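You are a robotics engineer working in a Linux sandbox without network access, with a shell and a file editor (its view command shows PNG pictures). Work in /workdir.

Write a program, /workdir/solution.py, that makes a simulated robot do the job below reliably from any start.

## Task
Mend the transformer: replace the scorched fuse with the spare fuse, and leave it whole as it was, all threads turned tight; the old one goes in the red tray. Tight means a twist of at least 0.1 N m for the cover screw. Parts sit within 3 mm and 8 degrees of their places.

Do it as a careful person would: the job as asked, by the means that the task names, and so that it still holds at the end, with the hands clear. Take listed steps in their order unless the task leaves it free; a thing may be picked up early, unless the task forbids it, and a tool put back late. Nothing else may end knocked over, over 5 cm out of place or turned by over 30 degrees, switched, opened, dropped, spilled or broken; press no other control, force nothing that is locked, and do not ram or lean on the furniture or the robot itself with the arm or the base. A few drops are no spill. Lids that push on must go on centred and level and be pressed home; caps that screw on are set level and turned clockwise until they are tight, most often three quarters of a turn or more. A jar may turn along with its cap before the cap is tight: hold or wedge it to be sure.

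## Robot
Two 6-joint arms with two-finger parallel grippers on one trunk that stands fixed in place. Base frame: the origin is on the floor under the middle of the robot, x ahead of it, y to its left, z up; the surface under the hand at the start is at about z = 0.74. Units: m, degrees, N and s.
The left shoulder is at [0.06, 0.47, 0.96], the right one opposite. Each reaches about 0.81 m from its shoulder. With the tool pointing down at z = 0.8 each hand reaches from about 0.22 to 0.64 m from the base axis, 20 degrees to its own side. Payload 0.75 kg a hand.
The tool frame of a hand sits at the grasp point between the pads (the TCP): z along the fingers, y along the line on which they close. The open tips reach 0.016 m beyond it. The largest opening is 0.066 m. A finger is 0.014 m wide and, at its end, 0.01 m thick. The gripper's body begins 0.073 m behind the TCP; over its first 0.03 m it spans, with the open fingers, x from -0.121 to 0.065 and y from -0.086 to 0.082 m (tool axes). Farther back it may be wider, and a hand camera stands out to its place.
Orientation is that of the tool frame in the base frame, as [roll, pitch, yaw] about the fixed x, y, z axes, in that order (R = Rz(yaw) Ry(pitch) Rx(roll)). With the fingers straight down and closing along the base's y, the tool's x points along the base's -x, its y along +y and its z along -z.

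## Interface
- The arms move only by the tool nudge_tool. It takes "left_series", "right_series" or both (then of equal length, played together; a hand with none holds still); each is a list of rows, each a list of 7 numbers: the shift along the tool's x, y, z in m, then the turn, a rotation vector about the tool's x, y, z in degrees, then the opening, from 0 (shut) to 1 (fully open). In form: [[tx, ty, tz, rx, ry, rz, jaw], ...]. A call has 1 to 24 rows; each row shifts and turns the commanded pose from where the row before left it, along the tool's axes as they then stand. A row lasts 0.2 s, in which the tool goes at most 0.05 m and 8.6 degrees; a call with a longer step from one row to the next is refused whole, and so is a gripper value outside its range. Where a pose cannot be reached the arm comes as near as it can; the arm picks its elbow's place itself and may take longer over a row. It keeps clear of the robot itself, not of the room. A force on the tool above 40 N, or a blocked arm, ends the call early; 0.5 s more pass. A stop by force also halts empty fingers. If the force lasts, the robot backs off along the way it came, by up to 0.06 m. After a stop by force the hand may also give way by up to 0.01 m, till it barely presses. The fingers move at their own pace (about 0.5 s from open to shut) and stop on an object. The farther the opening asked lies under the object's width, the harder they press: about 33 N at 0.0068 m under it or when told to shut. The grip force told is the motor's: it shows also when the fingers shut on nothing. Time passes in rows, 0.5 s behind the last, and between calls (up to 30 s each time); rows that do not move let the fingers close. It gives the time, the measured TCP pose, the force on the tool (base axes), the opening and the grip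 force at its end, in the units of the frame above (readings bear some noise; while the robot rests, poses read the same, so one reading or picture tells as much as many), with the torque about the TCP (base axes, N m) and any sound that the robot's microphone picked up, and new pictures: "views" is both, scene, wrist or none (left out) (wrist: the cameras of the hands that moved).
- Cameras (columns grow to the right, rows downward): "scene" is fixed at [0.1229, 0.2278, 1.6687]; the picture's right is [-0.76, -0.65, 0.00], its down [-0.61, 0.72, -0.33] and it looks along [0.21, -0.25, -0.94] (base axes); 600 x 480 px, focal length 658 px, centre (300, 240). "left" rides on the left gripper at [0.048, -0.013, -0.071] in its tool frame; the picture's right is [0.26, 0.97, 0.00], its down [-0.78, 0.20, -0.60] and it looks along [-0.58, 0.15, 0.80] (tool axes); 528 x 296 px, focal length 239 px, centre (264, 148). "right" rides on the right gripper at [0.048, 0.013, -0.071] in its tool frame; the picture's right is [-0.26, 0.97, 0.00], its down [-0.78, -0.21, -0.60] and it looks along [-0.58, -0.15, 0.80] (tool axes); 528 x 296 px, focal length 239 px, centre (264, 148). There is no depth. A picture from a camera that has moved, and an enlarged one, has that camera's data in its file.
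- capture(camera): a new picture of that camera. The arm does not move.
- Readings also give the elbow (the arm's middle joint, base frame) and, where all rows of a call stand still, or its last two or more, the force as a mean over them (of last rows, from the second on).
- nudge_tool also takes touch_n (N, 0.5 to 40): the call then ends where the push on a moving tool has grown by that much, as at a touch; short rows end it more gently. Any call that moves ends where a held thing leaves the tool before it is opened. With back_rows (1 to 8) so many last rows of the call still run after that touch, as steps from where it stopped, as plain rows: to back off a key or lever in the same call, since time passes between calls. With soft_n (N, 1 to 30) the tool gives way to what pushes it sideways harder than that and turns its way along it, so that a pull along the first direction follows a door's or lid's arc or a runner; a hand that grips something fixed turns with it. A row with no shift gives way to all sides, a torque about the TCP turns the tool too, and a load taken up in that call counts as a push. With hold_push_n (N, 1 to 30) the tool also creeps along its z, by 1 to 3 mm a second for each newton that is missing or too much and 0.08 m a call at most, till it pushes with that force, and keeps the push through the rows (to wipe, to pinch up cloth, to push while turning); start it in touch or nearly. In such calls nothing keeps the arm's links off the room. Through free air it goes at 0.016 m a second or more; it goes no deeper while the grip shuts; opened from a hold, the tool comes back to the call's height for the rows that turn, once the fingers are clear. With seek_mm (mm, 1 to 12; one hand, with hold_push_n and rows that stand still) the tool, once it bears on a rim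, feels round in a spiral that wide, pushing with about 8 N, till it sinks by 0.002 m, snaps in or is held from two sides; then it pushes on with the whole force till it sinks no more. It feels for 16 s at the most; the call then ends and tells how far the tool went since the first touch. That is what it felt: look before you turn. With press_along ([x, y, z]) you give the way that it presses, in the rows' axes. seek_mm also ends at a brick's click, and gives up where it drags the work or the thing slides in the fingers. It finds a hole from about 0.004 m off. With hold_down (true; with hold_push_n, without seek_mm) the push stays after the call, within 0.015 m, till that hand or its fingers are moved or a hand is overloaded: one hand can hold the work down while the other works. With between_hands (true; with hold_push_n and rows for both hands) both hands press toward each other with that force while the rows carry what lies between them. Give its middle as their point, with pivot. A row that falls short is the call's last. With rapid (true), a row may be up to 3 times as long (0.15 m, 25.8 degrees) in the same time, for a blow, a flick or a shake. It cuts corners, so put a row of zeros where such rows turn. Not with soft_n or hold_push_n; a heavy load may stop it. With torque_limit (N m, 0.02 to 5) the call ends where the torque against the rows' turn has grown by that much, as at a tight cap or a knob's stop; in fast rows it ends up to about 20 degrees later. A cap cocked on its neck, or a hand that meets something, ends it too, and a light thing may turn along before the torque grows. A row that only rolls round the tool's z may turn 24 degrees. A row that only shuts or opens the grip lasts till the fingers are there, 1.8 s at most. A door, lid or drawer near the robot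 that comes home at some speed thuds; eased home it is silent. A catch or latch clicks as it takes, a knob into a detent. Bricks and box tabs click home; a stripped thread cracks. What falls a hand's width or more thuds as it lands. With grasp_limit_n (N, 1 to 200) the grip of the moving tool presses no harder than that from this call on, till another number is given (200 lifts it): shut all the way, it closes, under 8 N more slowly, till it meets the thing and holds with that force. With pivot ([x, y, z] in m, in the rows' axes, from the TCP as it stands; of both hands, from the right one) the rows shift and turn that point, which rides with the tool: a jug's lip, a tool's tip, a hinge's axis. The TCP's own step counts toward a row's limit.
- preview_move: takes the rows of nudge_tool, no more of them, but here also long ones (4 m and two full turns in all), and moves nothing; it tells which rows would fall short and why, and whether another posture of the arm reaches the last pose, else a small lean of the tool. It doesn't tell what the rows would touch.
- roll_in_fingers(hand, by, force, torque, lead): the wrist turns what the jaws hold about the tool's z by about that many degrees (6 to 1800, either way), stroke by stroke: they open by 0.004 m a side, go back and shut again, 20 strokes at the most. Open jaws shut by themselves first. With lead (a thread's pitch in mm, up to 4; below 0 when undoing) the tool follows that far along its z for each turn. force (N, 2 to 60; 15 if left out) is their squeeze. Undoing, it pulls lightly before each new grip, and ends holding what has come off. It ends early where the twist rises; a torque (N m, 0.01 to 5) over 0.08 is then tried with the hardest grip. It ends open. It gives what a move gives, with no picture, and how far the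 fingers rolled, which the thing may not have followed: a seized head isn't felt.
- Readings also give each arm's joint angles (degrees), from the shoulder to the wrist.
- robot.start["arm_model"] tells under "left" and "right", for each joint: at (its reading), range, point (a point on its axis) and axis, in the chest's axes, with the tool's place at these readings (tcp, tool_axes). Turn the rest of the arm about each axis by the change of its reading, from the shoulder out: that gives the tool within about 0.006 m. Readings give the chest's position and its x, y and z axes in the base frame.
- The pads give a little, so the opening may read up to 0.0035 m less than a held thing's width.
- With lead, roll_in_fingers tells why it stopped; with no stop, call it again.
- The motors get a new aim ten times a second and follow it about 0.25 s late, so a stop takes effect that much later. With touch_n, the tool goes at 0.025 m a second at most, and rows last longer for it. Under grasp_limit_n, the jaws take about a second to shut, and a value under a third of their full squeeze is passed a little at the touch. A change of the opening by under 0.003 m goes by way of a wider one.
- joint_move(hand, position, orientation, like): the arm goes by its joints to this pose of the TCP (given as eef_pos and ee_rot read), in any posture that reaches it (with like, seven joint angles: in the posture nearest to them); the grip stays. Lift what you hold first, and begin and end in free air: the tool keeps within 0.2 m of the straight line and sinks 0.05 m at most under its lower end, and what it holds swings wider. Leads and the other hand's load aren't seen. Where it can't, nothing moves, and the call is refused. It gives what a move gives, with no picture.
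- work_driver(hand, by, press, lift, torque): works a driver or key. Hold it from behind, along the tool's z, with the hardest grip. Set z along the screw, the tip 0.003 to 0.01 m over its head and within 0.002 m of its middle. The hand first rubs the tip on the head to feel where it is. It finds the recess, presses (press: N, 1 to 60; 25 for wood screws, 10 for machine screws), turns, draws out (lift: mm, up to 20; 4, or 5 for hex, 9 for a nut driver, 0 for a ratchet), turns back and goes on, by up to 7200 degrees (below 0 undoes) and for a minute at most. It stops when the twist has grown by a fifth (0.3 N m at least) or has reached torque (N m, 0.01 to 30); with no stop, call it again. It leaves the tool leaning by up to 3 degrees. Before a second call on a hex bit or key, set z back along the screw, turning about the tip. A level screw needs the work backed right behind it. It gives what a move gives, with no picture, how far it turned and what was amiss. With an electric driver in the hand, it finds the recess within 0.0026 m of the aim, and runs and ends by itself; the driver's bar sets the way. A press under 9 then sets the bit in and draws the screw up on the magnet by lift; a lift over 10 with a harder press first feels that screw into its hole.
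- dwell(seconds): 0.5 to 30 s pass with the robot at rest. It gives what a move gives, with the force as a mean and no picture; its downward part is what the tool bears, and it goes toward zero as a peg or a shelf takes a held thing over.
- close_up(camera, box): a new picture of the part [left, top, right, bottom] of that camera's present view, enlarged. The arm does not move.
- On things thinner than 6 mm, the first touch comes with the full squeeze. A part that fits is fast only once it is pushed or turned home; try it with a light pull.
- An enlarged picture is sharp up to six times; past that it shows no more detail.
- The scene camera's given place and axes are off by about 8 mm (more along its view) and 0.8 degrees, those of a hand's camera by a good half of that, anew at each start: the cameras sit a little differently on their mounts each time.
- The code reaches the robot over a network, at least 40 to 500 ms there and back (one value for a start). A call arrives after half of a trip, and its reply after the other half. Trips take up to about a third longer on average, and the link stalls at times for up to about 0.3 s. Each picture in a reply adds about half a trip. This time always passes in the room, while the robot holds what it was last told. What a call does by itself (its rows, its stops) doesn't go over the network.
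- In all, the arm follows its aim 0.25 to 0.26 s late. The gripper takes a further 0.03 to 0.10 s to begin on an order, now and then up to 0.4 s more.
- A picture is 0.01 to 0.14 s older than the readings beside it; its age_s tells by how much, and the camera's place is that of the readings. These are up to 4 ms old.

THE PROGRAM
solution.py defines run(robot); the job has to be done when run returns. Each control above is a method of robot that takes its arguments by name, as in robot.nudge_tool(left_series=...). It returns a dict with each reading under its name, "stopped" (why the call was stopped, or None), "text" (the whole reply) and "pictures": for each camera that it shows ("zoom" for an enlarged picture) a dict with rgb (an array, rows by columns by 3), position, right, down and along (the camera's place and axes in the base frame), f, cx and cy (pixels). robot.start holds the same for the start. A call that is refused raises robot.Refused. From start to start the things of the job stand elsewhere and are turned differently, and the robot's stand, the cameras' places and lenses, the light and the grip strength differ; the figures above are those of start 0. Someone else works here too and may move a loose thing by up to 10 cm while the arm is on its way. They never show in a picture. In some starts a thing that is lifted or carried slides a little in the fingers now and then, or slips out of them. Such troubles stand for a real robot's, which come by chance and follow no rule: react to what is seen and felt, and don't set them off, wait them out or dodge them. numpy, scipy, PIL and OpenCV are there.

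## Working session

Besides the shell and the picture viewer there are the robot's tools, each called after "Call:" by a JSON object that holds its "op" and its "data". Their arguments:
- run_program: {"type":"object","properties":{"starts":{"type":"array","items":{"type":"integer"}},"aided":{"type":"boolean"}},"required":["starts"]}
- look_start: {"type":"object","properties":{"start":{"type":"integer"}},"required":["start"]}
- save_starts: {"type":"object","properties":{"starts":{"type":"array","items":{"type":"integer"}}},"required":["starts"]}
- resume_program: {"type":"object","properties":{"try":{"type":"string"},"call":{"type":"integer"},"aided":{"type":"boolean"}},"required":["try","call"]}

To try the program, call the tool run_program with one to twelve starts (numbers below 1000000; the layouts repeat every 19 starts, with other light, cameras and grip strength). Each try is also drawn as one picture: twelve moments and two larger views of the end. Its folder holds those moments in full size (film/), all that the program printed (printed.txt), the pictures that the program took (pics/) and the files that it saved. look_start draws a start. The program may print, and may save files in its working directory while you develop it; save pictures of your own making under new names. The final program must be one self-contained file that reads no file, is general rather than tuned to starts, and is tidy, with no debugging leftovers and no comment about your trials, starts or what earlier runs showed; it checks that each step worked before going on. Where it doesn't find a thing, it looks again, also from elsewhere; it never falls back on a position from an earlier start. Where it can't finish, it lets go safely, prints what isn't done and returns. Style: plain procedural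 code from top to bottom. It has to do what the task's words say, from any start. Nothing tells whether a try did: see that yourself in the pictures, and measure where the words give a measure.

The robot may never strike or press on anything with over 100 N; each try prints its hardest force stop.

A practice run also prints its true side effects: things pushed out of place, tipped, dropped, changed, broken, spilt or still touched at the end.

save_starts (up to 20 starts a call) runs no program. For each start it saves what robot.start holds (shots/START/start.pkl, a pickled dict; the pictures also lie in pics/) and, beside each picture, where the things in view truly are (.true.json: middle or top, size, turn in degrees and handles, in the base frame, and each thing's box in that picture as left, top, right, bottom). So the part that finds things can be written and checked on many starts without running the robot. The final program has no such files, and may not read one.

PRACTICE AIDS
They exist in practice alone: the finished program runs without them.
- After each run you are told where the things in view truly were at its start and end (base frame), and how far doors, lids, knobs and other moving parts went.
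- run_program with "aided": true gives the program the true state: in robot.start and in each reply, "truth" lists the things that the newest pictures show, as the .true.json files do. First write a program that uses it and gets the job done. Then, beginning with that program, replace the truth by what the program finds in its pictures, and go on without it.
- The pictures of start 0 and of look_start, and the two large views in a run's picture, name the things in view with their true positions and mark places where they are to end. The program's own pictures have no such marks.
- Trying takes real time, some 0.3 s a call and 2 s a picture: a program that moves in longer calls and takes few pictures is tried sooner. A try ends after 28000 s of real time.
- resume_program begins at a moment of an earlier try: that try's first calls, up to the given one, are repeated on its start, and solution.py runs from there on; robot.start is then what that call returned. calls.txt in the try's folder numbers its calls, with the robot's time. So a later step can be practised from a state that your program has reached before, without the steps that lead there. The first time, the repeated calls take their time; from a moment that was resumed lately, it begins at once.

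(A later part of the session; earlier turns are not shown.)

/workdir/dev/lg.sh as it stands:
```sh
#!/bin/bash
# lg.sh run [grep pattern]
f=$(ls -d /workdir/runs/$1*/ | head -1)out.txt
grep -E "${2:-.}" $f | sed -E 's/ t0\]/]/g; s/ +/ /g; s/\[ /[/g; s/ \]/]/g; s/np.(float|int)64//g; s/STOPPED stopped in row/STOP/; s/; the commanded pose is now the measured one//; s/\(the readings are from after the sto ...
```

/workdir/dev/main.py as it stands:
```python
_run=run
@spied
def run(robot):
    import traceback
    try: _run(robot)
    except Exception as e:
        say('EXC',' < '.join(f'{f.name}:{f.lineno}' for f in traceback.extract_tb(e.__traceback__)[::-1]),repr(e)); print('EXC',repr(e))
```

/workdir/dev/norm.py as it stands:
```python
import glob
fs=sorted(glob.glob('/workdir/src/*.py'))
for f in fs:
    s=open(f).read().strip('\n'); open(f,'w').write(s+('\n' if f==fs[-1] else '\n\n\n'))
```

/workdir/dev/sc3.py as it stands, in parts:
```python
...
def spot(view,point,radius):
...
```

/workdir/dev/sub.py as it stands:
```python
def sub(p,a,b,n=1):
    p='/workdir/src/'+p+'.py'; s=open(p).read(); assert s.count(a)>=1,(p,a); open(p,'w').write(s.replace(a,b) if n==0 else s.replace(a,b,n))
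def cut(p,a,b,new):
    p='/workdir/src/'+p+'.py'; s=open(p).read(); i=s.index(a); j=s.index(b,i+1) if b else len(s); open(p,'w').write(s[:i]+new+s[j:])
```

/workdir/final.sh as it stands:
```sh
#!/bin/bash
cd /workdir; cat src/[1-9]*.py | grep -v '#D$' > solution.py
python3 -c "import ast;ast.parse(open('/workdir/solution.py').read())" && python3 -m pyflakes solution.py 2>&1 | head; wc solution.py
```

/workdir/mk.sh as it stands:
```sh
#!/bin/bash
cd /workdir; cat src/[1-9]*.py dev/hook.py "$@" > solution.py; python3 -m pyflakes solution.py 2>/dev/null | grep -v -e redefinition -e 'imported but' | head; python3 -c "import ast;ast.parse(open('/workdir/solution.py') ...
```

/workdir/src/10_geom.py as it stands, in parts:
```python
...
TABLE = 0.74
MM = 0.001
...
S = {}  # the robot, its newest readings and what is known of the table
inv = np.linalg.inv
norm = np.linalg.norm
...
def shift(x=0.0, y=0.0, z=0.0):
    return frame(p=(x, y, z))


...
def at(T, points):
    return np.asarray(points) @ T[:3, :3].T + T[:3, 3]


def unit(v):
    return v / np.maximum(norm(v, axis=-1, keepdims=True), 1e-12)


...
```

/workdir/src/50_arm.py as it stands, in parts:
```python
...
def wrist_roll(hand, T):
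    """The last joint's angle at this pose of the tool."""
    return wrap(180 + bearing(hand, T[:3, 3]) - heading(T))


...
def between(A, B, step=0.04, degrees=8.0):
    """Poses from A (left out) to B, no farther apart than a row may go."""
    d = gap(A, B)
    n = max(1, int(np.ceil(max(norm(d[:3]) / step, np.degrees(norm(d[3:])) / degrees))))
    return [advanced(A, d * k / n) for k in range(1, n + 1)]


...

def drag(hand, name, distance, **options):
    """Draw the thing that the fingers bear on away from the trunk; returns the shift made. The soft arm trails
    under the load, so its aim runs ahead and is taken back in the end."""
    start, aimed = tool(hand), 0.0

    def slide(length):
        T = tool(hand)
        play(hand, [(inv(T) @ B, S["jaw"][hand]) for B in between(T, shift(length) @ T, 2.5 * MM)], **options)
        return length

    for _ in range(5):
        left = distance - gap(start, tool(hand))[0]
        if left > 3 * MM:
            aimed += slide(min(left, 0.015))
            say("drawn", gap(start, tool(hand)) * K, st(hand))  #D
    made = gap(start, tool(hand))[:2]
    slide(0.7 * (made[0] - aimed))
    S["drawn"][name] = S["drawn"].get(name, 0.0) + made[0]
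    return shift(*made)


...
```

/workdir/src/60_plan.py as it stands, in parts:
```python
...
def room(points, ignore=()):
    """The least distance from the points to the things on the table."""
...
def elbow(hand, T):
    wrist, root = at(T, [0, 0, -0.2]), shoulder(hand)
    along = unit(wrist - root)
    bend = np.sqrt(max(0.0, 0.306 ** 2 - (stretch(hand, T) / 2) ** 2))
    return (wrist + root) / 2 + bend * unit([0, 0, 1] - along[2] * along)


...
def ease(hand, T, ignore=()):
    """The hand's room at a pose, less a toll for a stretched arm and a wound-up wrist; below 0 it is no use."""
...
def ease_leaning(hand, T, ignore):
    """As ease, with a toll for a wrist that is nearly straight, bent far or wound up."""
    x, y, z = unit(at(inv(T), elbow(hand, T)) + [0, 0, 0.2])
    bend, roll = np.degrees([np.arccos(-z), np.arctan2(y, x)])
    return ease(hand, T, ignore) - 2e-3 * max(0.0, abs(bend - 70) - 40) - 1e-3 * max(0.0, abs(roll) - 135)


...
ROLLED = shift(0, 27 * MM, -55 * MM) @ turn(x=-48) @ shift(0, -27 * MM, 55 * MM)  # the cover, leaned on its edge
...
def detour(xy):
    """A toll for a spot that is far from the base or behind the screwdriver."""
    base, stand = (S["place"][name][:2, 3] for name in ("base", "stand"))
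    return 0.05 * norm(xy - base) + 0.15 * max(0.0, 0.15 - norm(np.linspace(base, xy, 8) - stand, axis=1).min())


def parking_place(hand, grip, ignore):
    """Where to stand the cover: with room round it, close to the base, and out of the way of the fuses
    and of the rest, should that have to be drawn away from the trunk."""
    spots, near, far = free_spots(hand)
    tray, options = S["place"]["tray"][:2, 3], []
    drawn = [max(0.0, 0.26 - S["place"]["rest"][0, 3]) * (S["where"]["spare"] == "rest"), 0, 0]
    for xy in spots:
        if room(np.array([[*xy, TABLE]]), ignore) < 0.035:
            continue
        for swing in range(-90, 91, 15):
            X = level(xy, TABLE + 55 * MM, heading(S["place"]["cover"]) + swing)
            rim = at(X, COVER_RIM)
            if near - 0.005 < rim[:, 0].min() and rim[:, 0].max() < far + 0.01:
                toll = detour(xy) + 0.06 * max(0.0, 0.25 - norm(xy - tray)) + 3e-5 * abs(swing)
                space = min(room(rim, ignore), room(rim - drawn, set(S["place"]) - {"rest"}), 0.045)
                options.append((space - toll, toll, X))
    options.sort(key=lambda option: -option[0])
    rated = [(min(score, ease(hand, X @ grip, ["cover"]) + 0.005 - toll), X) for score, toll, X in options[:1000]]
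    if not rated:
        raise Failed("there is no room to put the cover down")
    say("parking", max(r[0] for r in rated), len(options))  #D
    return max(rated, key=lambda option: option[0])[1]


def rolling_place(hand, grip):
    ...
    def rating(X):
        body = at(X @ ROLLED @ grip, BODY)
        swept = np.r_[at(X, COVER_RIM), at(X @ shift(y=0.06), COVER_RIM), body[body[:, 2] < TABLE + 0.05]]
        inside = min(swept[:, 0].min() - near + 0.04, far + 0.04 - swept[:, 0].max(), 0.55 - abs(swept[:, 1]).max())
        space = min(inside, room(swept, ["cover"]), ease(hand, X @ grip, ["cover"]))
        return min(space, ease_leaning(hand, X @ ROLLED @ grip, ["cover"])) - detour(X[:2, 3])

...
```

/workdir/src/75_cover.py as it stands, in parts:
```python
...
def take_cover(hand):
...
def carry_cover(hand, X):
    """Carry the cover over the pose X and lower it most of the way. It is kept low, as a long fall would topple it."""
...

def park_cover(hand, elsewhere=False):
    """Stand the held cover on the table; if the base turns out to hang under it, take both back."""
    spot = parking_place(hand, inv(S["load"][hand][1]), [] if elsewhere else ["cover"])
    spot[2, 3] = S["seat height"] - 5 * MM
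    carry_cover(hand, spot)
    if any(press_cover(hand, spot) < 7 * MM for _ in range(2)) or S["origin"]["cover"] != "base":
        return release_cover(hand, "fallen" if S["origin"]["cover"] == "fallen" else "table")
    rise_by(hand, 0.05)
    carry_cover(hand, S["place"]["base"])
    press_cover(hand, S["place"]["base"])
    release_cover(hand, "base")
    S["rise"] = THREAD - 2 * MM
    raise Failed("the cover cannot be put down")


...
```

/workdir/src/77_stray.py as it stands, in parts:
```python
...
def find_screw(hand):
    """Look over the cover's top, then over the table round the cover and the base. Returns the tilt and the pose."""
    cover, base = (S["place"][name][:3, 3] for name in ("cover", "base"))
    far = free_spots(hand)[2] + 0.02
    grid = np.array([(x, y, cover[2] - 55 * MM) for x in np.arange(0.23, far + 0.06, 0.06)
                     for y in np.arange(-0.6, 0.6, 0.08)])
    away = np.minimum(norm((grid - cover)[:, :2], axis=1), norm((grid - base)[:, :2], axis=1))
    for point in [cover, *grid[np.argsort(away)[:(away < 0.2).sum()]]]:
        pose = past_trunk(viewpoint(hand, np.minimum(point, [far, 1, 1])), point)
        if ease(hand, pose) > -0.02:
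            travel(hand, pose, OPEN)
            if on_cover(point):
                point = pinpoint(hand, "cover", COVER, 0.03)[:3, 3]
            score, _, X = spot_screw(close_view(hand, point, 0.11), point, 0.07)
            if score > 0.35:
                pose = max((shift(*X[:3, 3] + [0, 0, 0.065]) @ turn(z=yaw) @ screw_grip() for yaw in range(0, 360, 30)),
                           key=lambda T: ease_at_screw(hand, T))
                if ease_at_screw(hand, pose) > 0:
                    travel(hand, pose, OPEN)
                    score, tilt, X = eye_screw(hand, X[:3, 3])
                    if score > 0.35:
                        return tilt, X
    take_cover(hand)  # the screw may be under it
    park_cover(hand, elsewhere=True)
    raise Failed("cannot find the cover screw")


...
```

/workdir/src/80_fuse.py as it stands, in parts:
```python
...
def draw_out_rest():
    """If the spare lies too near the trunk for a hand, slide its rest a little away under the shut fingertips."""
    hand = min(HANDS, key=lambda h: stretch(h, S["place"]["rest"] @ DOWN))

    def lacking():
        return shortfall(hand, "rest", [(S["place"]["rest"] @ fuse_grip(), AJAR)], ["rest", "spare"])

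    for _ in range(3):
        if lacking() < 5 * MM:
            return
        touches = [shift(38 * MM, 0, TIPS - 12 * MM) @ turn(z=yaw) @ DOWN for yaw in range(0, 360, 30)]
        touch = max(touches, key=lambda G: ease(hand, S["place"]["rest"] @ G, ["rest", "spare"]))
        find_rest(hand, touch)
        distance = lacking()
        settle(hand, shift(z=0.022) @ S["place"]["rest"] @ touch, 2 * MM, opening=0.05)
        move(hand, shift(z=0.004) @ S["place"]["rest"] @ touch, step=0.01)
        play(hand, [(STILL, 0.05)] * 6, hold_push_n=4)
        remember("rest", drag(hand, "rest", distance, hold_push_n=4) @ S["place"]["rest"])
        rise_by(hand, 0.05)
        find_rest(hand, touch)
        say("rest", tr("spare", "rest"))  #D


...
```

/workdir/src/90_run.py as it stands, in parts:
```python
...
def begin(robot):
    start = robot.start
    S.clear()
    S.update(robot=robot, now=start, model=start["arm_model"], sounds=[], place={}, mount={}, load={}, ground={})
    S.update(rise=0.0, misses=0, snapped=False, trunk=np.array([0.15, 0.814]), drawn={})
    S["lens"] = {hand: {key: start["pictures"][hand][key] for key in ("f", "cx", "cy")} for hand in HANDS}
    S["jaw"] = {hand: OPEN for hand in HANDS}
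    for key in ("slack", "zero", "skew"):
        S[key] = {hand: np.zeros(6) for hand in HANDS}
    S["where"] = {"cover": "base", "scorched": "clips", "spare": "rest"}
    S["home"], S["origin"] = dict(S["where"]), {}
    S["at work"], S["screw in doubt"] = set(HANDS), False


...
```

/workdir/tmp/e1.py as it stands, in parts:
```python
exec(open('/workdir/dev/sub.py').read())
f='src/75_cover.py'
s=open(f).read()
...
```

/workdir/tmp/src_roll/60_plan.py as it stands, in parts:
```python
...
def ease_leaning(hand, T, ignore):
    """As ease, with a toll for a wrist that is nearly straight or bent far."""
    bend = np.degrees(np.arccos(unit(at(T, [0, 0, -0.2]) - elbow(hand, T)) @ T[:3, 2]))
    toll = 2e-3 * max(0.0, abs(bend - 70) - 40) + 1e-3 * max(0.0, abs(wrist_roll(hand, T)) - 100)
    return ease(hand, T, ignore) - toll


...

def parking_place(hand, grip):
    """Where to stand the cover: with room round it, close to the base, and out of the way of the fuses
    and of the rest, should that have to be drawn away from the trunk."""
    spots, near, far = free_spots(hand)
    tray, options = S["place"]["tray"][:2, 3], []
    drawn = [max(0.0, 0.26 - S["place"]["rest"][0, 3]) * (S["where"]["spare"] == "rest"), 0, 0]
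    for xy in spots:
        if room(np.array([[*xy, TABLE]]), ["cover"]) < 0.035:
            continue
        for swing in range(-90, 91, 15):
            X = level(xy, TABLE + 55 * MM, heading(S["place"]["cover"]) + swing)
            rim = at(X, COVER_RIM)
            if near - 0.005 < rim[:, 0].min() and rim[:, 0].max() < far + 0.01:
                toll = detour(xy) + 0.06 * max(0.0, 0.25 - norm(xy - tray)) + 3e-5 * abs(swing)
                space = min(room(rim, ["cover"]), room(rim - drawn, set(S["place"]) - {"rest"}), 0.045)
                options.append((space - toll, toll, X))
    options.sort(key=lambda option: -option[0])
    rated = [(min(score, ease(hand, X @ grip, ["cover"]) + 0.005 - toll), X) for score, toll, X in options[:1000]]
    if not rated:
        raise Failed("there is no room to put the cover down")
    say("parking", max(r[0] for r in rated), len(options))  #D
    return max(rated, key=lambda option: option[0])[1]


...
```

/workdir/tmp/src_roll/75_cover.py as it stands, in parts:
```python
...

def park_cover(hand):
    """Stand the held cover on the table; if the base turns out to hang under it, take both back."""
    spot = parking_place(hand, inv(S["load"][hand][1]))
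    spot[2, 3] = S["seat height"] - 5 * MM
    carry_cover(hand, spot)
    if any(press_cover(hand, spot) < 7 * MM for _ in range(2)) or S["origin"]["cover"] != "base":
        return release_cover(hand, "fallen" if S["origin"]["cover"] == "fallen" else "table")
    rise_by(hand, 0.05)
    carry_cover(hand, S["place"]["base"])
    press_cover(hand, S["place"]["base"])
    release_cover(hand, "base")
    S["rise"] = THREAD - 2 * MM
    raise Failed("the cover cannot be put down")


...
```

```bash
cd /workdir && python3 - <<'E'
import sys,re; sys.path.insert(0,'dev')
from sub import *
sub('60_plan','def parking_place(hand, grip, ignore):','def parking_place(hand, grip):')
sub('60_plan','''if room(np.array([[*xy, TABLE]]), ignore) < 0.035:
            continue
''','''if room(np.array([[*xy, TABLE]]), ["cover"]) < 0.035:
            continue
        strewn = max([0.0] + [0.13 - norm(xy - point) for point in S["strewn"]])
''')
sub('60_plan','''space = min(room(rim, ignore), room(rim - drawn''','''space = min(room(rim, ["cover"]), room(rim - drawn''')
sub('60_plan','''toll = detour(xy) + 0.06 * max(0.0, 0.25 - norm(xy - tray)) + 3e-5 * abs(swing)''','''toll = detour(xy) + 0.06 * max(0.0, 0.25 - norm(xy - tray)) + 3e-5 * abs(swing) + 0.3 * strewn''')
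sub('60_plan','''    """Where to stand the cover: with room round it, close to the base, and out of the way of the fuses
    and of the rest, should that have to be drawn away from the trunk."""''','''    """Where to stand the cover: with room round it, close to the base, not where its screw may have fallen,
    and out of the way of the fuses and of the rest, should that have to be drawn away from the trunk."""''')
sub('75_cover','def park_cover(hand, elsewhere=False):','def park_cover(hand):')
sub('75_cover',''', [] if elsewhere else ["cover"])''',''')''')
sub('75_cover','''    spot[2, 3] = S["seat height"] - 5 * MM
    carry_cover(hand, spot)
    leaned''','''    spot[2, 3] = S["seat height"] - 5 * MM
    S["strewn"] += [S["place"]["cover"][:2, 3], spot[:2, 3]]
    carry_cover(hand, spot)
    leaned''')
sub('77_stray','''    take_cover(hand)  # the screw may be under it
    park_cover(hand, elsewhere=True)
''','''    S["strewn"].append(cover[:2])  # it may be under the cover
    take_cover(hand)
    park_cover(hand)
''')
sub('90_run','drawn={})','drawn={}, strewn=[])')
sub('60_plan','''        return min(space, ease_leaning(hand, X @ ROLLED @ grip, ["cover"])) - detour(X[:2, 3])''','''        toll = detour(X[:2, 3]) + 1e-3 * max(0.0, abs(wrist_roll(hand, X @ grip)) - 70)
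        return min(space, ease_leaning(hand, X @ ROLLED @ grip, ["cover"])) - toll''')
sub('60_plan','''    """As ease, with a toll for a wrist that is nearly straight, bent far or wound up."""
    x, y, z = unit(at(inv(T), elbow(hand, T)) + [0, 0, 0.2])
    bend, roll = np.degrees([np.arccos(-z), np.arctan2(y, x)])
    return ease(hand, T, ignore) - 2e-3 * max(0.0, abs(bend - 70) - 40) - 1e-3 * max(0.0, abs(roll) - 135)
''','''    """As ease, with a toll for a wrist that is nearly straight or bent far."""
    bend = np.degrees(np.arccos(unit(at(T, [0, 0, -0.2]) - elbow(hand, T)) @ T[:3, 2]))
    toll = 2e-3 * max(0.0, abs(bend - 70) - 40) + 1e-3 * max(0.0, abs(wrist_roll(hand, T)) - 125)
    return ease(hand, T, ignore) - toll
''')
E
grep -n "drag(" -B22 -A6 src/70_screw.py | cut -d- -f2- | cut -c1-130; dev/lg.sh 068_start31 '.' 150 | awk '$1>=50 && $1<=72' | head -22
```

```text
    how far the screw's cross stayed behind them, and whether the twist stopped them."""
    cross, rise = S["cross"], S["rise"]
    turned, felt = wrench(hand, roll, degrees, step, **options)
    S["tipped"] = sight_screw(hand) > 3 * MM and rise > 4 * MM
    lag = abs(wrap(4 * (cross - S["cross"] - turned))) / 4
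    if lag < 20:
        S["rise"] = np.clip(rise - turned / 360 * PITCH, 0, THREAD)
    say("lag", lag, "rise", S["rise"] * 1e3, "TIPPED" * bool(S["tipped"]))  #D
    return abs(turned), lag, felt


def draw_out_transformer(hand):
    """If the transformer stands too near the trunk for the hand, draw it a little away by its screw."""
    for _ in range(2):
        X = S["place"]["cover"]
        grips = [(X @ COVER_GRIP, OPEN)] + [(X @ turn(z=flip) @ SEAT @ fuse_grip(), AJAR) for flip in (0, 180)]
        distance = shortfall(hand, "base", grips, ["cover", "base"])
        if distance < 5 * MM:
            return
        roll = np.clip(wrist_roll(hand, shift(*X[:3, 3]) @ DOWN), -135, 135)
        come_to_screw(hand, roll)
        if grip_head(hand, roll):
115:            remember("cover", drag(hand, "base", distance) @ S["place"]["cover"])
        set_jaws(hand, AJAR)
        inspect_screw(hand, S["rise"])


def loosen_screw(hand):
    """Undo the screw until it is out of its thread; it stays standing in the cover's hole."""
51 t93 feel .275 F=[1.2, 1.5, 7.0] Tz=-.06 w=26.3 
53 t94 locate .986 [.5 .1 -. .3 .2 .2]
54 t94 sight [-.53 .27] 0 [screw [.24, -.21, .796] y-81]
57 t100 land [-.9 1.6 .9] F=[-2.8, -4.7, 13.2] Tz=0.07 w=26.1 
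59 t104 drawn [.32 .29 -.04 -.2 .39 .01] F=[-10.7, -8.1, 18.8] Tz=0.03 w=9.6 
60 t105 drawn [1.85 .67 .2 -.52 .87 .33] F=[-16.7, -11.7, 23.8] Tz=0.0 w=9.5 
61 t106 drawn [4.2 1.35 .99 -.54 1.14 .83] F=[-19.5, -13.1, 25.4] Tz=-.01 w=9.6 
62 t107 drawn [5.41 1.74 1.46 -.74 1.43 .95] F=[-21.1, -15.4, 29.6] Tz=-.21 w=9.6 
64 t110 travel right [.26 -.25 .84] z .86 room .023
65 t112 STOP 1 (right hand): the force on the tool passed its limit at 55 N 
65 t112 TROUBLE open_transformer the right arm was stopped on its way: stopped in row 1 (right hand): the force on the tool passed its limit at 55 N  
67 t115 travel right [.26 -.25 .9] z .865 room .025
69 t118 recognise cover [(0.8)] [.25 -.21 .8]
69 t118 travel right [.25 -.25 .84] z .86 room .023
71 t120 locate .989 [-.6 -.6 .2 .1 -.3 -.1]
72 t120 inspect .171 [.12 -.24] [screw [.245, -.207, .796] y-82] [cover [.245, -.207, .772] y-84]
72 t120 shortfall base .004 .247 [3.78 4.17 -.25]
72 t120 stroke range ((0.0649), (-160), (50))
72 t120 travel right [.25 -.21 .86] z .86 room .023
```

```bash
cd /workdir && for r in $(grep -l "drawn" runs/05[69]*/out.txt runs/06[37]*/out.txt); do n=$(echo $r | cut -d/ -f2); l=$(grep drawn $r | grep -E "w=(9|10|8)\." | tail -1 | sed -E 's/ +/ /g' | cut -c1-110); [ -n "$l" ] && echo $n $(grep drawn $r | grep -cE "w=(9|10|8)\.") $l; done; grep -n "def grip_head" -A16 src/70_screw.py; grep -n "def wrench" -A16 src/70_screw.py
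```

```text
059_start145 8 61 t96 drawn [ 3.65 0.78 0.79 -0.85 1.13 1.54] F=[-6.2, -5.6, 0.6] Tz=0.0 w=9.4
063_start149 5 39 t81 drawn [11.92 -7.58 0.72 0.34 0.97 -2.67] F=[-13.4, 17.1, 8.7] Tz=0.0 w=9.5
067_start31 7 64 t121 drawn [6.71 1.04 2.6 0.07 0.25 0.6 ] F=[-10.7, -7.8, 7.4] Tz=0.03 w=9.2
56:def grip_head(hand, roll):
57-    """Lower the fingertips round the head to just above the cover and shut them; False if they miss."""
58-    goal = over_screw(hand, roll, 1 * MM + max(0.0, S["rise"] - 2 * MM) / 3)
59-    settle(hand, shift(z=9 * MM) @ goal, 2 * MM, 2)
60-    for k in range(4):
61-        creep(hand, goal, take_up=1.0 if k == 0 else 0.5)
62-        miss = -gap(tool(hand), goal)
63-        say("land", off(goal, tool(hand))[:3], st(hand))  #D
64-        if norm(miss[:2]) < (1.2 if S["rise"] > 5 * MM else 2) * MM and (miss[2] < 0.5 * MM or push(hand) > 9):
65-            break
66-    if norm(miss[:2]) > 4 * MM or miss[2] > 2.5 * MM:
67-        return False
68-    play(hand, [(STILL, 0.3), (STILL, 0.2), (STILL, SHUT)])
69-    return 7.5 * MM < width(hand) < 13 * MM
70-
71-
72-def wrench(hand, roll, degrees, step=22, **options):
72:def wrench(hand, roll, degrees, step=22, **options):
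73-    """Turn the screw once by the wrist (clockwise above 0), let go and wind back. Returns how far the
74-    fingers turned with the head between them, and whether the twist stopped them."""
75-    gripped = grip_head(hand, roll)
76-    before, stopped, turned = heading(tool(hand)), None, 0.0
77-    if gripped:
78-        stopped = play(hand, [(STILL, SHUT)] * 2 + spin(degrees, SHUT, step), hold_push_n=5, **options)
79-        turned = degrees / 2 + wrap(before - heading(tool(hand)) - degrees / 2)
80-    held = gripped and width(hand) > 7.5 * MM
81-    say("stroke", gripped, turned, st(hand), tr("screw", "base"))  #D
82-    eased, lifted = shift(z=-0.5 * MM * max(0.0, push(hand))), shift(z=-0.028)
83-    release = [(eased, S["jaw"][hand]), (eased, AJAR), (eased, AJAR), (lifted, AJAR)]
84-    if play(hand, release + spin(-turned, AJAR, start=lifted)):
85-        set_jaws(hand, AJAR)
86-        travel(hand, over_screw(hand, roll, 0.028))
87-    S["slack"][hand][1] = -SLACK[1] / 2
88-    return turned * held, held and "torque" in (stopped or "")
```

```bash
cd /workdir && python3 - <<'E'
import sys,re; sys.path.insert(0,'dev')
from sub import *
sub('70_screw','drag(hand, "base", distance)','drag(hand, "base", distance, 2)')
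sub('80_fuse','drag(hand, "rest", distance, hold_push_n=4)','drag(hand, "rest", distance, 4)')
sub('50_arm','def drag(hand, name, distance, **options):','def drag(hand, name, distance, press):')
sub('50_arm','''for B in between(T, shift(length) @ T, 2.5 * MM)], **options)''','''for B in between(T, shift(length) @ T, 2.5 * MM)], hold_push_n=press)''')
E
./mk.sh dev/main.py
```

```text
(no output)
```

Call:
{"op": "run_program", "data": {"starts": [31,145,149,154,146,164], "aided": true}}

```text
start 31: the program ran to its end; ended at 973 s after 561 calls; force stops 0; side effects: none; picture: runs/069_start31/film.png
truly, at the start (base frame, m): blue transformer cover middle [0.24, -0.211, 0.772], turned -82.0 degrees; spare fuse middle [0.319, 0.141, 0.764], turned -111.0 degrees; red tray top [0.351, -0.036, 0.744], turned -117.0 degrees; red tray middle [0.351, -0.036, 0.752], turned -117.0 degrees; orange screwdriver middle [0.404, -0.3, 0.85], turned -73.0 degrees; wooden fuse rest middle [0.313, 0.124, 0.751], turned -111.0 degrees; wooden tool stand middle [0.402, -0.295, 0.773], turned -67.0 degrees; transformer leaflet middle [0.609, -0.085, 0.873], turned -93.0 degrees
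truly, at the end (base frame, m): transformer base middle [0.245, -0.207, 0.768], turned -88.0 degrees; blue transformer cover middle [0.244, -0.192, 0.772], turned -88.0 degrees; spare fuse middle [0.246, -0.229, 0.772], turned 92.0 degrees; cover screw middle [0.244, -0.193, 0.796], turned 105.0 degrees; scorched fuse middle [0.349, -0.028, 0.749], turned -127.0 degrees; red tray top [0.351, -0.036, 0.744], turned -117.0 degrees; orange screwdriver middle [0.404, -0.3, 0.85], turned -73.0 degrees; wooden tool stand middle [0.402, -0.295, 0.773], turned -67.0 degrees; wooden fuse rest middle [0.312, 0.124, 0.751], turned -110.0 degrees

start 145: the program ran to its end; ended at 821 s after 508 calls; force stops 0; side effects: none; picture: runs/069_start145/film.png
truly, at the start (base frame, m): transformer base middle [0.242, -0.225, 0.768], turned -82.0 degrees; blue transformer cover middle [0.24, -0.211, 0.772], turned -82.0 degrees; spare fuse middle [0.319, 0.141, 0.764], turned -111.0 degrees; cover screw middle [0.24, -0.211, 0.796], turned -82.0 degrees; red tray top [0.351, -0.036, 0.744], turned -117.0 degrees; orange screwdriver middle [0.404, -0.3, 0.85], turned -73.0 degrees; red tray middle [0.351, -0.036, 0.752], turned -117.0 degrees; wooden tool stand middle [0.402, -0.295, 0.773], turned -67.0 degrees; wooden fuse rest middle [0.313, 0.124, 0.751], turned -111.0 degrees; transformer leaflet middle [0.609, -0.085, 0.873], turned -93.0 degrees
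truly, at the end (base frame, m): transformer base middle [0.246, -0.214, 0.768], turned -88.0 degrees; blue transformer cover middle [0.245, -0.2, 0.772], turned -88.0 degrees; spare fuse middle [0.247, -0.237, 0.772], turned 92.0 degrees; cover screw middle [0.245, -0.2, 0.796], turned 83.0 degrees; scorched fuse middle [0.35, -0.029, 0.749], turned -128.0 degrees; red tray top [0.351, -0.036, 0.744], turned -117.0 degrees; orange screwdriver middle [0.404, -0.3, 0.85], turned -73.0 degrees; wooden tool stand middle [0.402, -0.295, 0.773], turned -67.0 degrees; wooden fuse rest middle [0.314, 0.124, 0.751], turned -111.0 degrees; cream cord switch middle [0.42, 0.6, 0.748], turned -20.0 degrees; brown mailer right inner wall middle [0.295, 0.681, 0.741], turned to 0.0 degrees (shut 90.0, open 0.0)
truly, parts that move: brown mailer right inner wall turns from 90 (shut) to 0 (open) degrees: 0 at the start, 0 to 0 on the way, 0 at the end

start 149: the program ran to its end; ended at 955 s after 477 calls; force stops 0; side effects: none; picture: runs/069_start149/film.png
truly, at the start (base frame, m): transformer base middle [0.228, -0.049, 0.768], turned -83.0 degrees; blue transformer cover middle [0.226, -0.035, 0.772], turned -83.0 degrees; spare fuse middle [0.382, 0.231, 0.764], turned -110.0 degrees; cover screw middle [0.226, -0.035, 0.796], turned -83.0 degrees; red tray top [0.371, 0.047, 0.744], turned -148.0 degrees; orange screwdriver middle [0.299, -0.253, 0.85], turned -77.0 degrees; wooden tool stand middle [0.298, -0.248, 0.773], turned -71.0 degrees; red tray middle [0.371, 0.047, 0.752], turned -148.0 degrees; wooden fuse rest middle [0.376, 0.213, 0.751], turned -110.0 degrees; transformer leaflet middle [0.602, 0.091, 0.873], turned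 -96.0 degrees
truly, at the end (base frame, m): transformer base middle [0.232, -0.053, 0.768], turned -80.0 degrees; blue transformer cover middle [0.23, -0.039, 0.772], turned -80.0 degrees; cover screw middle [0.23, -0.039, 0.796], turned 1.0 degrees; scorched fuse middle [0.375, 0.046, 0.749], turned -55.0 degrees; red tray top [0.371, 0.047, 0.744], turned -148.0 degrees; orange screwdriver middle [0.299, -0.253, 0.85], turned -77.0 degrees; wooden tool stand middle [0.298, -0.248, 0.773], turned -71.0 degrees; wooden fuse rest middle [0.377, 0.213, 0.751], turned -110.0 degrees
tighten_screw: the cover is not where it was

start 154: the program ran to its end; ended at 868 s after 541 calls; force stops 0; side effects: none; picture: runs/069_start154/film.png
truly, at the start (base frame, m): transformer base middle [0.3, -0.183, 0.768], turned -86.0 degrees; blue transformer cover middle [0.299, -0.169, 0.772], turned -86.0 degrees; spare fuse middle [0.225, 0.092, 0.764], turned -90.0 degrees; cover screw middle [0.299, -0.169, 0.796], turned -86.0 degrees; red tray top [0.357, -0.023, 0.744], turned -18.0 degrees; red tray middle [0.357, -0.023, 0.752], turned -18.0 degrees; orange screwdriver middle [0.432, -0.26, 0.85], turned -77.0 degrees; wooden fuse rest middle [0.225, 0.074, 0.751], turned -90.0 degrees; wooden tool stand middle [0.431, -0.255, 0.773], turned -71.0 degrees; transformer leaflet middle [0.662, -0.046, 0.873], turned -88.0 degrees
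truly, at the end (base frame, m): transformer base middle [0.302, -0.19, 0.768], turned -88.0 degrees; blue transformer cover middle [0.302, -0.176, 0.772], turned -88.0 degrees; spare fuse middle [0.303, -0.213, 0.772], turned -88.0 degrees; cover screw middle [0.302, -0.176, 0.796], turned 28.0 degrees; scorched fuse middle [0.358, -0.015, 0.749], turned -126.0 degrees; red tray top [0.357, -0.023, 0.744], turned -18.0 degrees; orange screwdriver middle [0.432, -0.26, 0.85], turned -77.0 degrees; wooden tool stand middle [0.431, -0.255, 0.773], turned -71.0 degrees; wooden fuse rest middle [0.248, 0.074, 0.751], turned -88.0 degrees
truly, parts that move: brown mailer right inner wall turns from 90 (shut) to 0 (open) degrees: 0 at the start, 0 to 0 on the way, 0 at the end

start 146: the program ran to its end; ended at 847 s after 494 calls; force stops 2, the hardest at 40 N; side effects: none; picture: runs/069_start146/film.png
truly, at the start (base frame, m): transformer base middle [0.283, -0.315, 0.768], turned -72.0 degrees; blue transformer cover middle [0.279, -0.302, 0.772], turned -72.0 degrees; spare fuse middle [0.224, -0.074, 0.764], turned -97.0 degrees; cover screw middle [0.279, -0.302, 0.796], turned -72.0 degrees; red tray top [0.44, -0.02, 0.744], turned -90.0 degrees; red tray middle [0.44, -0.02, 0.752], turned -90.0 degrees; wooden fuse rest middle [0.223, -0.092, 0.751], turned -97.0 degrees; orange screwdriver middle [0.445, -0.488, 0.85], turned -122.0 degrees; transformer leaflet middle [0.649, -0.125, 0.873], turned -77.0 degrees; wooden tool stand middle [0.448, -0.483, 0.773], turned -116.0 degrees
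truly, at the end (base frame, m): transformer base middle [0.288, -0.321, 0.768], turned -82.0 degrees; blue transformer cover middle [0.285, -0.308, 0.772], turned -82.0 degrees; spare fuse middle [0.291, -0.345, 0.772], turned -82.0 degrees; cover screw middle [0.286, -0.308, 0.796], turned 10.0 degrees; scorched fuse middle [0.445, -0.017, 0.749], turned -129.0 degrees; red tray top [0.44, -0.02, 0.744], turned -90.0 degrees; orange screwdriver middle [0.445, -0.488, 0.85], turned -122.0 degrees; wooden tool stand middle [0.448, -0.483, 0.773], turned -116.0 degrees; brown mailer right inner wall middle [0.345, 0.581, 0.741], turned to 0.0 degrees (shut 90.0, open 0.0); cream cord switch middle [0.47, 0.5, 0.748], turned -20.0 degrees; wooden fuse rest middle [0.256, -0.088, 0.751], turned -97.0 degrees; brown mailer right wall top middle [0.345, 0.62, 0.741], turned to 0.0 degrees (shut 90.0, open 0.0); brown mailer right front ear middle [0.248, 0.672, 0.741], turned to -0.0 degrees (shut 90.0, open 0.0); brown mailer right outer wall middle [0.345, 0.66, 0.741], turned to -0.0 degrees (shut 90.0, open 0.0)
truly, parts that move: brown mailer right inner wall turns from 90 (shut) to 0 (open) degrees: 0 at the start, 0 to 0 on the way, 0 at the end; brown mailer right wall top turns from 90 (shut) to 0 (open) degrees: 0 at the start, 0 to 0 on the way, 0 at the end; brown mailer right front ear turns from 90 (shut) to 0 (open) degrees: -0 at the start, -0 to -0 on the way, -0 at the end; brown mailer right outer wall turns from 90 (shut) to 0 (open) degrees: -0 at the start, -0 to -0 on the way, -0 at the end
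tighten_screw: the cover screw seems to have tipped over

start 164: the program ran to its end; ended at 932 s after 545 calls; force stops 0; side effects: none; picture: runs/069_start164/film.png
truly, at the start (base frame, m): transformer base middle [0.242, -0.225, 0.768], turned -82.0 degrees; blue transformer cover middle [0.24, -0.211, 0.772], turned -82.0 degrees; spare fuse middle [0.319, 0.141, 0.764], turned -111.0 degrees; red tray top [0.351, -0.036, 0.744], turned -117.0 degrees; red tray middle [0.351, -0.036, 0.752], turned -117.0 degrees; orange screwdriver middle [0.404, -0.3, 0.85], turned -73.0 degrees; wooden fuse rest middle [0.313, 0.124, 0.751], turned -111.0 degrees; transformer leaflet middle [0.609, -0.085, 0.873], turned -93.0 degrees; wooden tool stand middle [0.402, -0.295, 0.773], turned -67.0 degrees
truly, at the end (base frame, m): transformer base middle [0.246, -0.229, 0.768], turned -83.0 degrees; blue transformer cover middle [0.244, -0.215, 0.772], turned -83.0 degrees; spare fuse middle [0.248, -0.252, 0.772], turned 97.0 degrees; cover screw middle [0.244, -0.215, 0.796], turned 103.0 degrees; scorched fuse middle [0.352, -0.029, 0.749], turned -128.0 degrees; red tray top [0.351, -0.036, 0.744], turned -117.0 degrees; orange screwdriver middle [0.404, -0.3, 0.85], turned -73.0 degrees; wooden tool stand middle [0.402, -0.295, 0.773], turned -67.0 degrees; wooden fuse rest middle [0.313, 0.124, 0.751], turned -111.0 degrees
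```

```bash
cd /workdir && for s in 31 145 149 164; do dev/lg.sh 069_start$s 'drawn|shortfall base' 100 | tail -4; done; dev/lg.sh 069_start146 '.' 150 | grep -B2 -E 'STOP|TROUBLE' | cut -c1-150 | head -14
```

```text
43 t88 shortfall base .009 .243 [4.04 4.22 -.14]
58 t110 drawn [.22 .39 -.04 -.21 .38 .51] F=[-9.4, -5.1, 10.0] Tz=0.01 w=9.9 
59 t111 drawn [4.89 1.15 1.31 -.54 .74 1.22] F=[-12.4, -6.0, 10.8] Tz=0.06 w=9.9 
60 t112 drawn [9.24 1.92 3.31 -.45 .82 1.42] F=[-11.7, -5.0, 5.2] Tz=0.08 w=9.9 
43 t88 shortfall base .008 .244 [4.68 4.26 -.1]
57 t107 drawn [.5 .3 .05 -.41 .49 .32] F=[-11.9, -8.5, 6.9] Tz=0.01 w=9.4 
58 t108 drawn [4.14 1.09 1.53 -.62 .76 .83] F=[-13.8, -9.7, 11.0] Tz=0.01 w=9.4 
59 t109 drawn [8.27 1.68 3.03 -.53 .75 .93] F=[-11.9, -6.7, 5.1] Tz=0.03 w=9.5 
37 t98 drawn [3.77 -4.22 -.07 -.05 .49 -1.31] F=[-12.6, 18.7, 5.6] Tz=0.05 w=9.3 
38 t99 drawn [6.59 -5.96 .21 -.2 .58 -1.66] F=[-12.9, 17.5, 5.8] Tz=0.02 w=9.3 
39 t100 drawn [9. -6.77 .28 -.34 .59 -2.03] F=[-13.4, 16.9, 7.1] Tz=0.03 w=9.3 
44 t109 shortfall base .004 .253 [14.31 1.26 -1.01]
38 t84 drawn [7.1 1.63 2.59 -.56 .94 1.12] F=[-11.2, -6.3, 5.5] Tz=0.04 w=9.5 
43 t91 shortfall base .009 .243 [4.72 2.16 -.1]
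58 t113 drawn [.4 .39 .04 -.51 .38 .52] F=[-11.4, -9.4, 8.4] Tz=0.06 w=9.3 
59 t115 drawn [8.29 1.54 3.04 -.34 .45 .82] F=[-13.0, -9.0, 9.0] Tz=0.0 w=9.2 
55 t115 lag 3.295 rise 2.0 
58 t122 land [-1.4 -.7 .4] F=[-4.2, -4.4, 17.1] Tz=-.06 w=26.4 
59 t124 STOP 3 (right hand): the force on the tool passed its limit at 40 N 
--
349 t584 lag 2.367 rise 4.67 
352 t590 land [-.9 1.5 2.3] F=[-5.4, -3.7, 11.2] Tz=0.06 w=26.6 
353 t591 STOP 2 (right hand): the force on the tool passed its limit at 40 N 
--
374 t626 sight [-.59 -.22] 69 [screw [.284, -.307, .799] y175]
374 t626 lag 2.115 rise 3.345 TIPPED
374 t626 TROUBLE tighten_screw the cover screw seems to have tipped over [cover [.285, -.307, .772] y-80] [base [.287, -.321, .768] y-80] [screw [.284
--
421 t707 land [.2 .5 -1.2] F=[.6, .5, 3.6] Tz=-.01 w=26.5 
422 t708 land [-.3 1.2 .6] F=[-1.0, -.5, 4.8] Tz=0.0 w=26.7 
```

```bash
cd /workdir && python3 dev/norm.py; ./final.sh; python3 dev/lint.py; wc -l solution.py; grep -nE "#D|say\(|note\(|mark\(|truth|open\(" solution.py; rm -rf tmp/src_070; cp -r src tmp/src_070; cp solution.py tmp/solution_070.py
```

```text
python3.13: No module named pyflakes
 2214 13346 99377 solution.py
unused top ['run']
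{'zero': 9, 'hand': 4, 'strewn': 4, 'screw in doubt': 4, 'lens': 2, 'skew': 3, 'drawn': 4, 'jaw': 9, 'where': 31, 'facing': 2, 'trunk': 3, 'model': 13, 'origin': 6, 'cross': 3, 'slack': 6, 'place': 87, 'tipped': 4, 'snapped': 4, 'robot': 10, 'offset': 2, 'ground': 3, 'rise': 25, 'load': 37, 'misses': 5, 'home': 4, 'at work': 6, 'seat height': 4, 'now': 9, 'mount': 6, 'sounds': 4}
max line 120 triple blank 0
2214 solution.py
```

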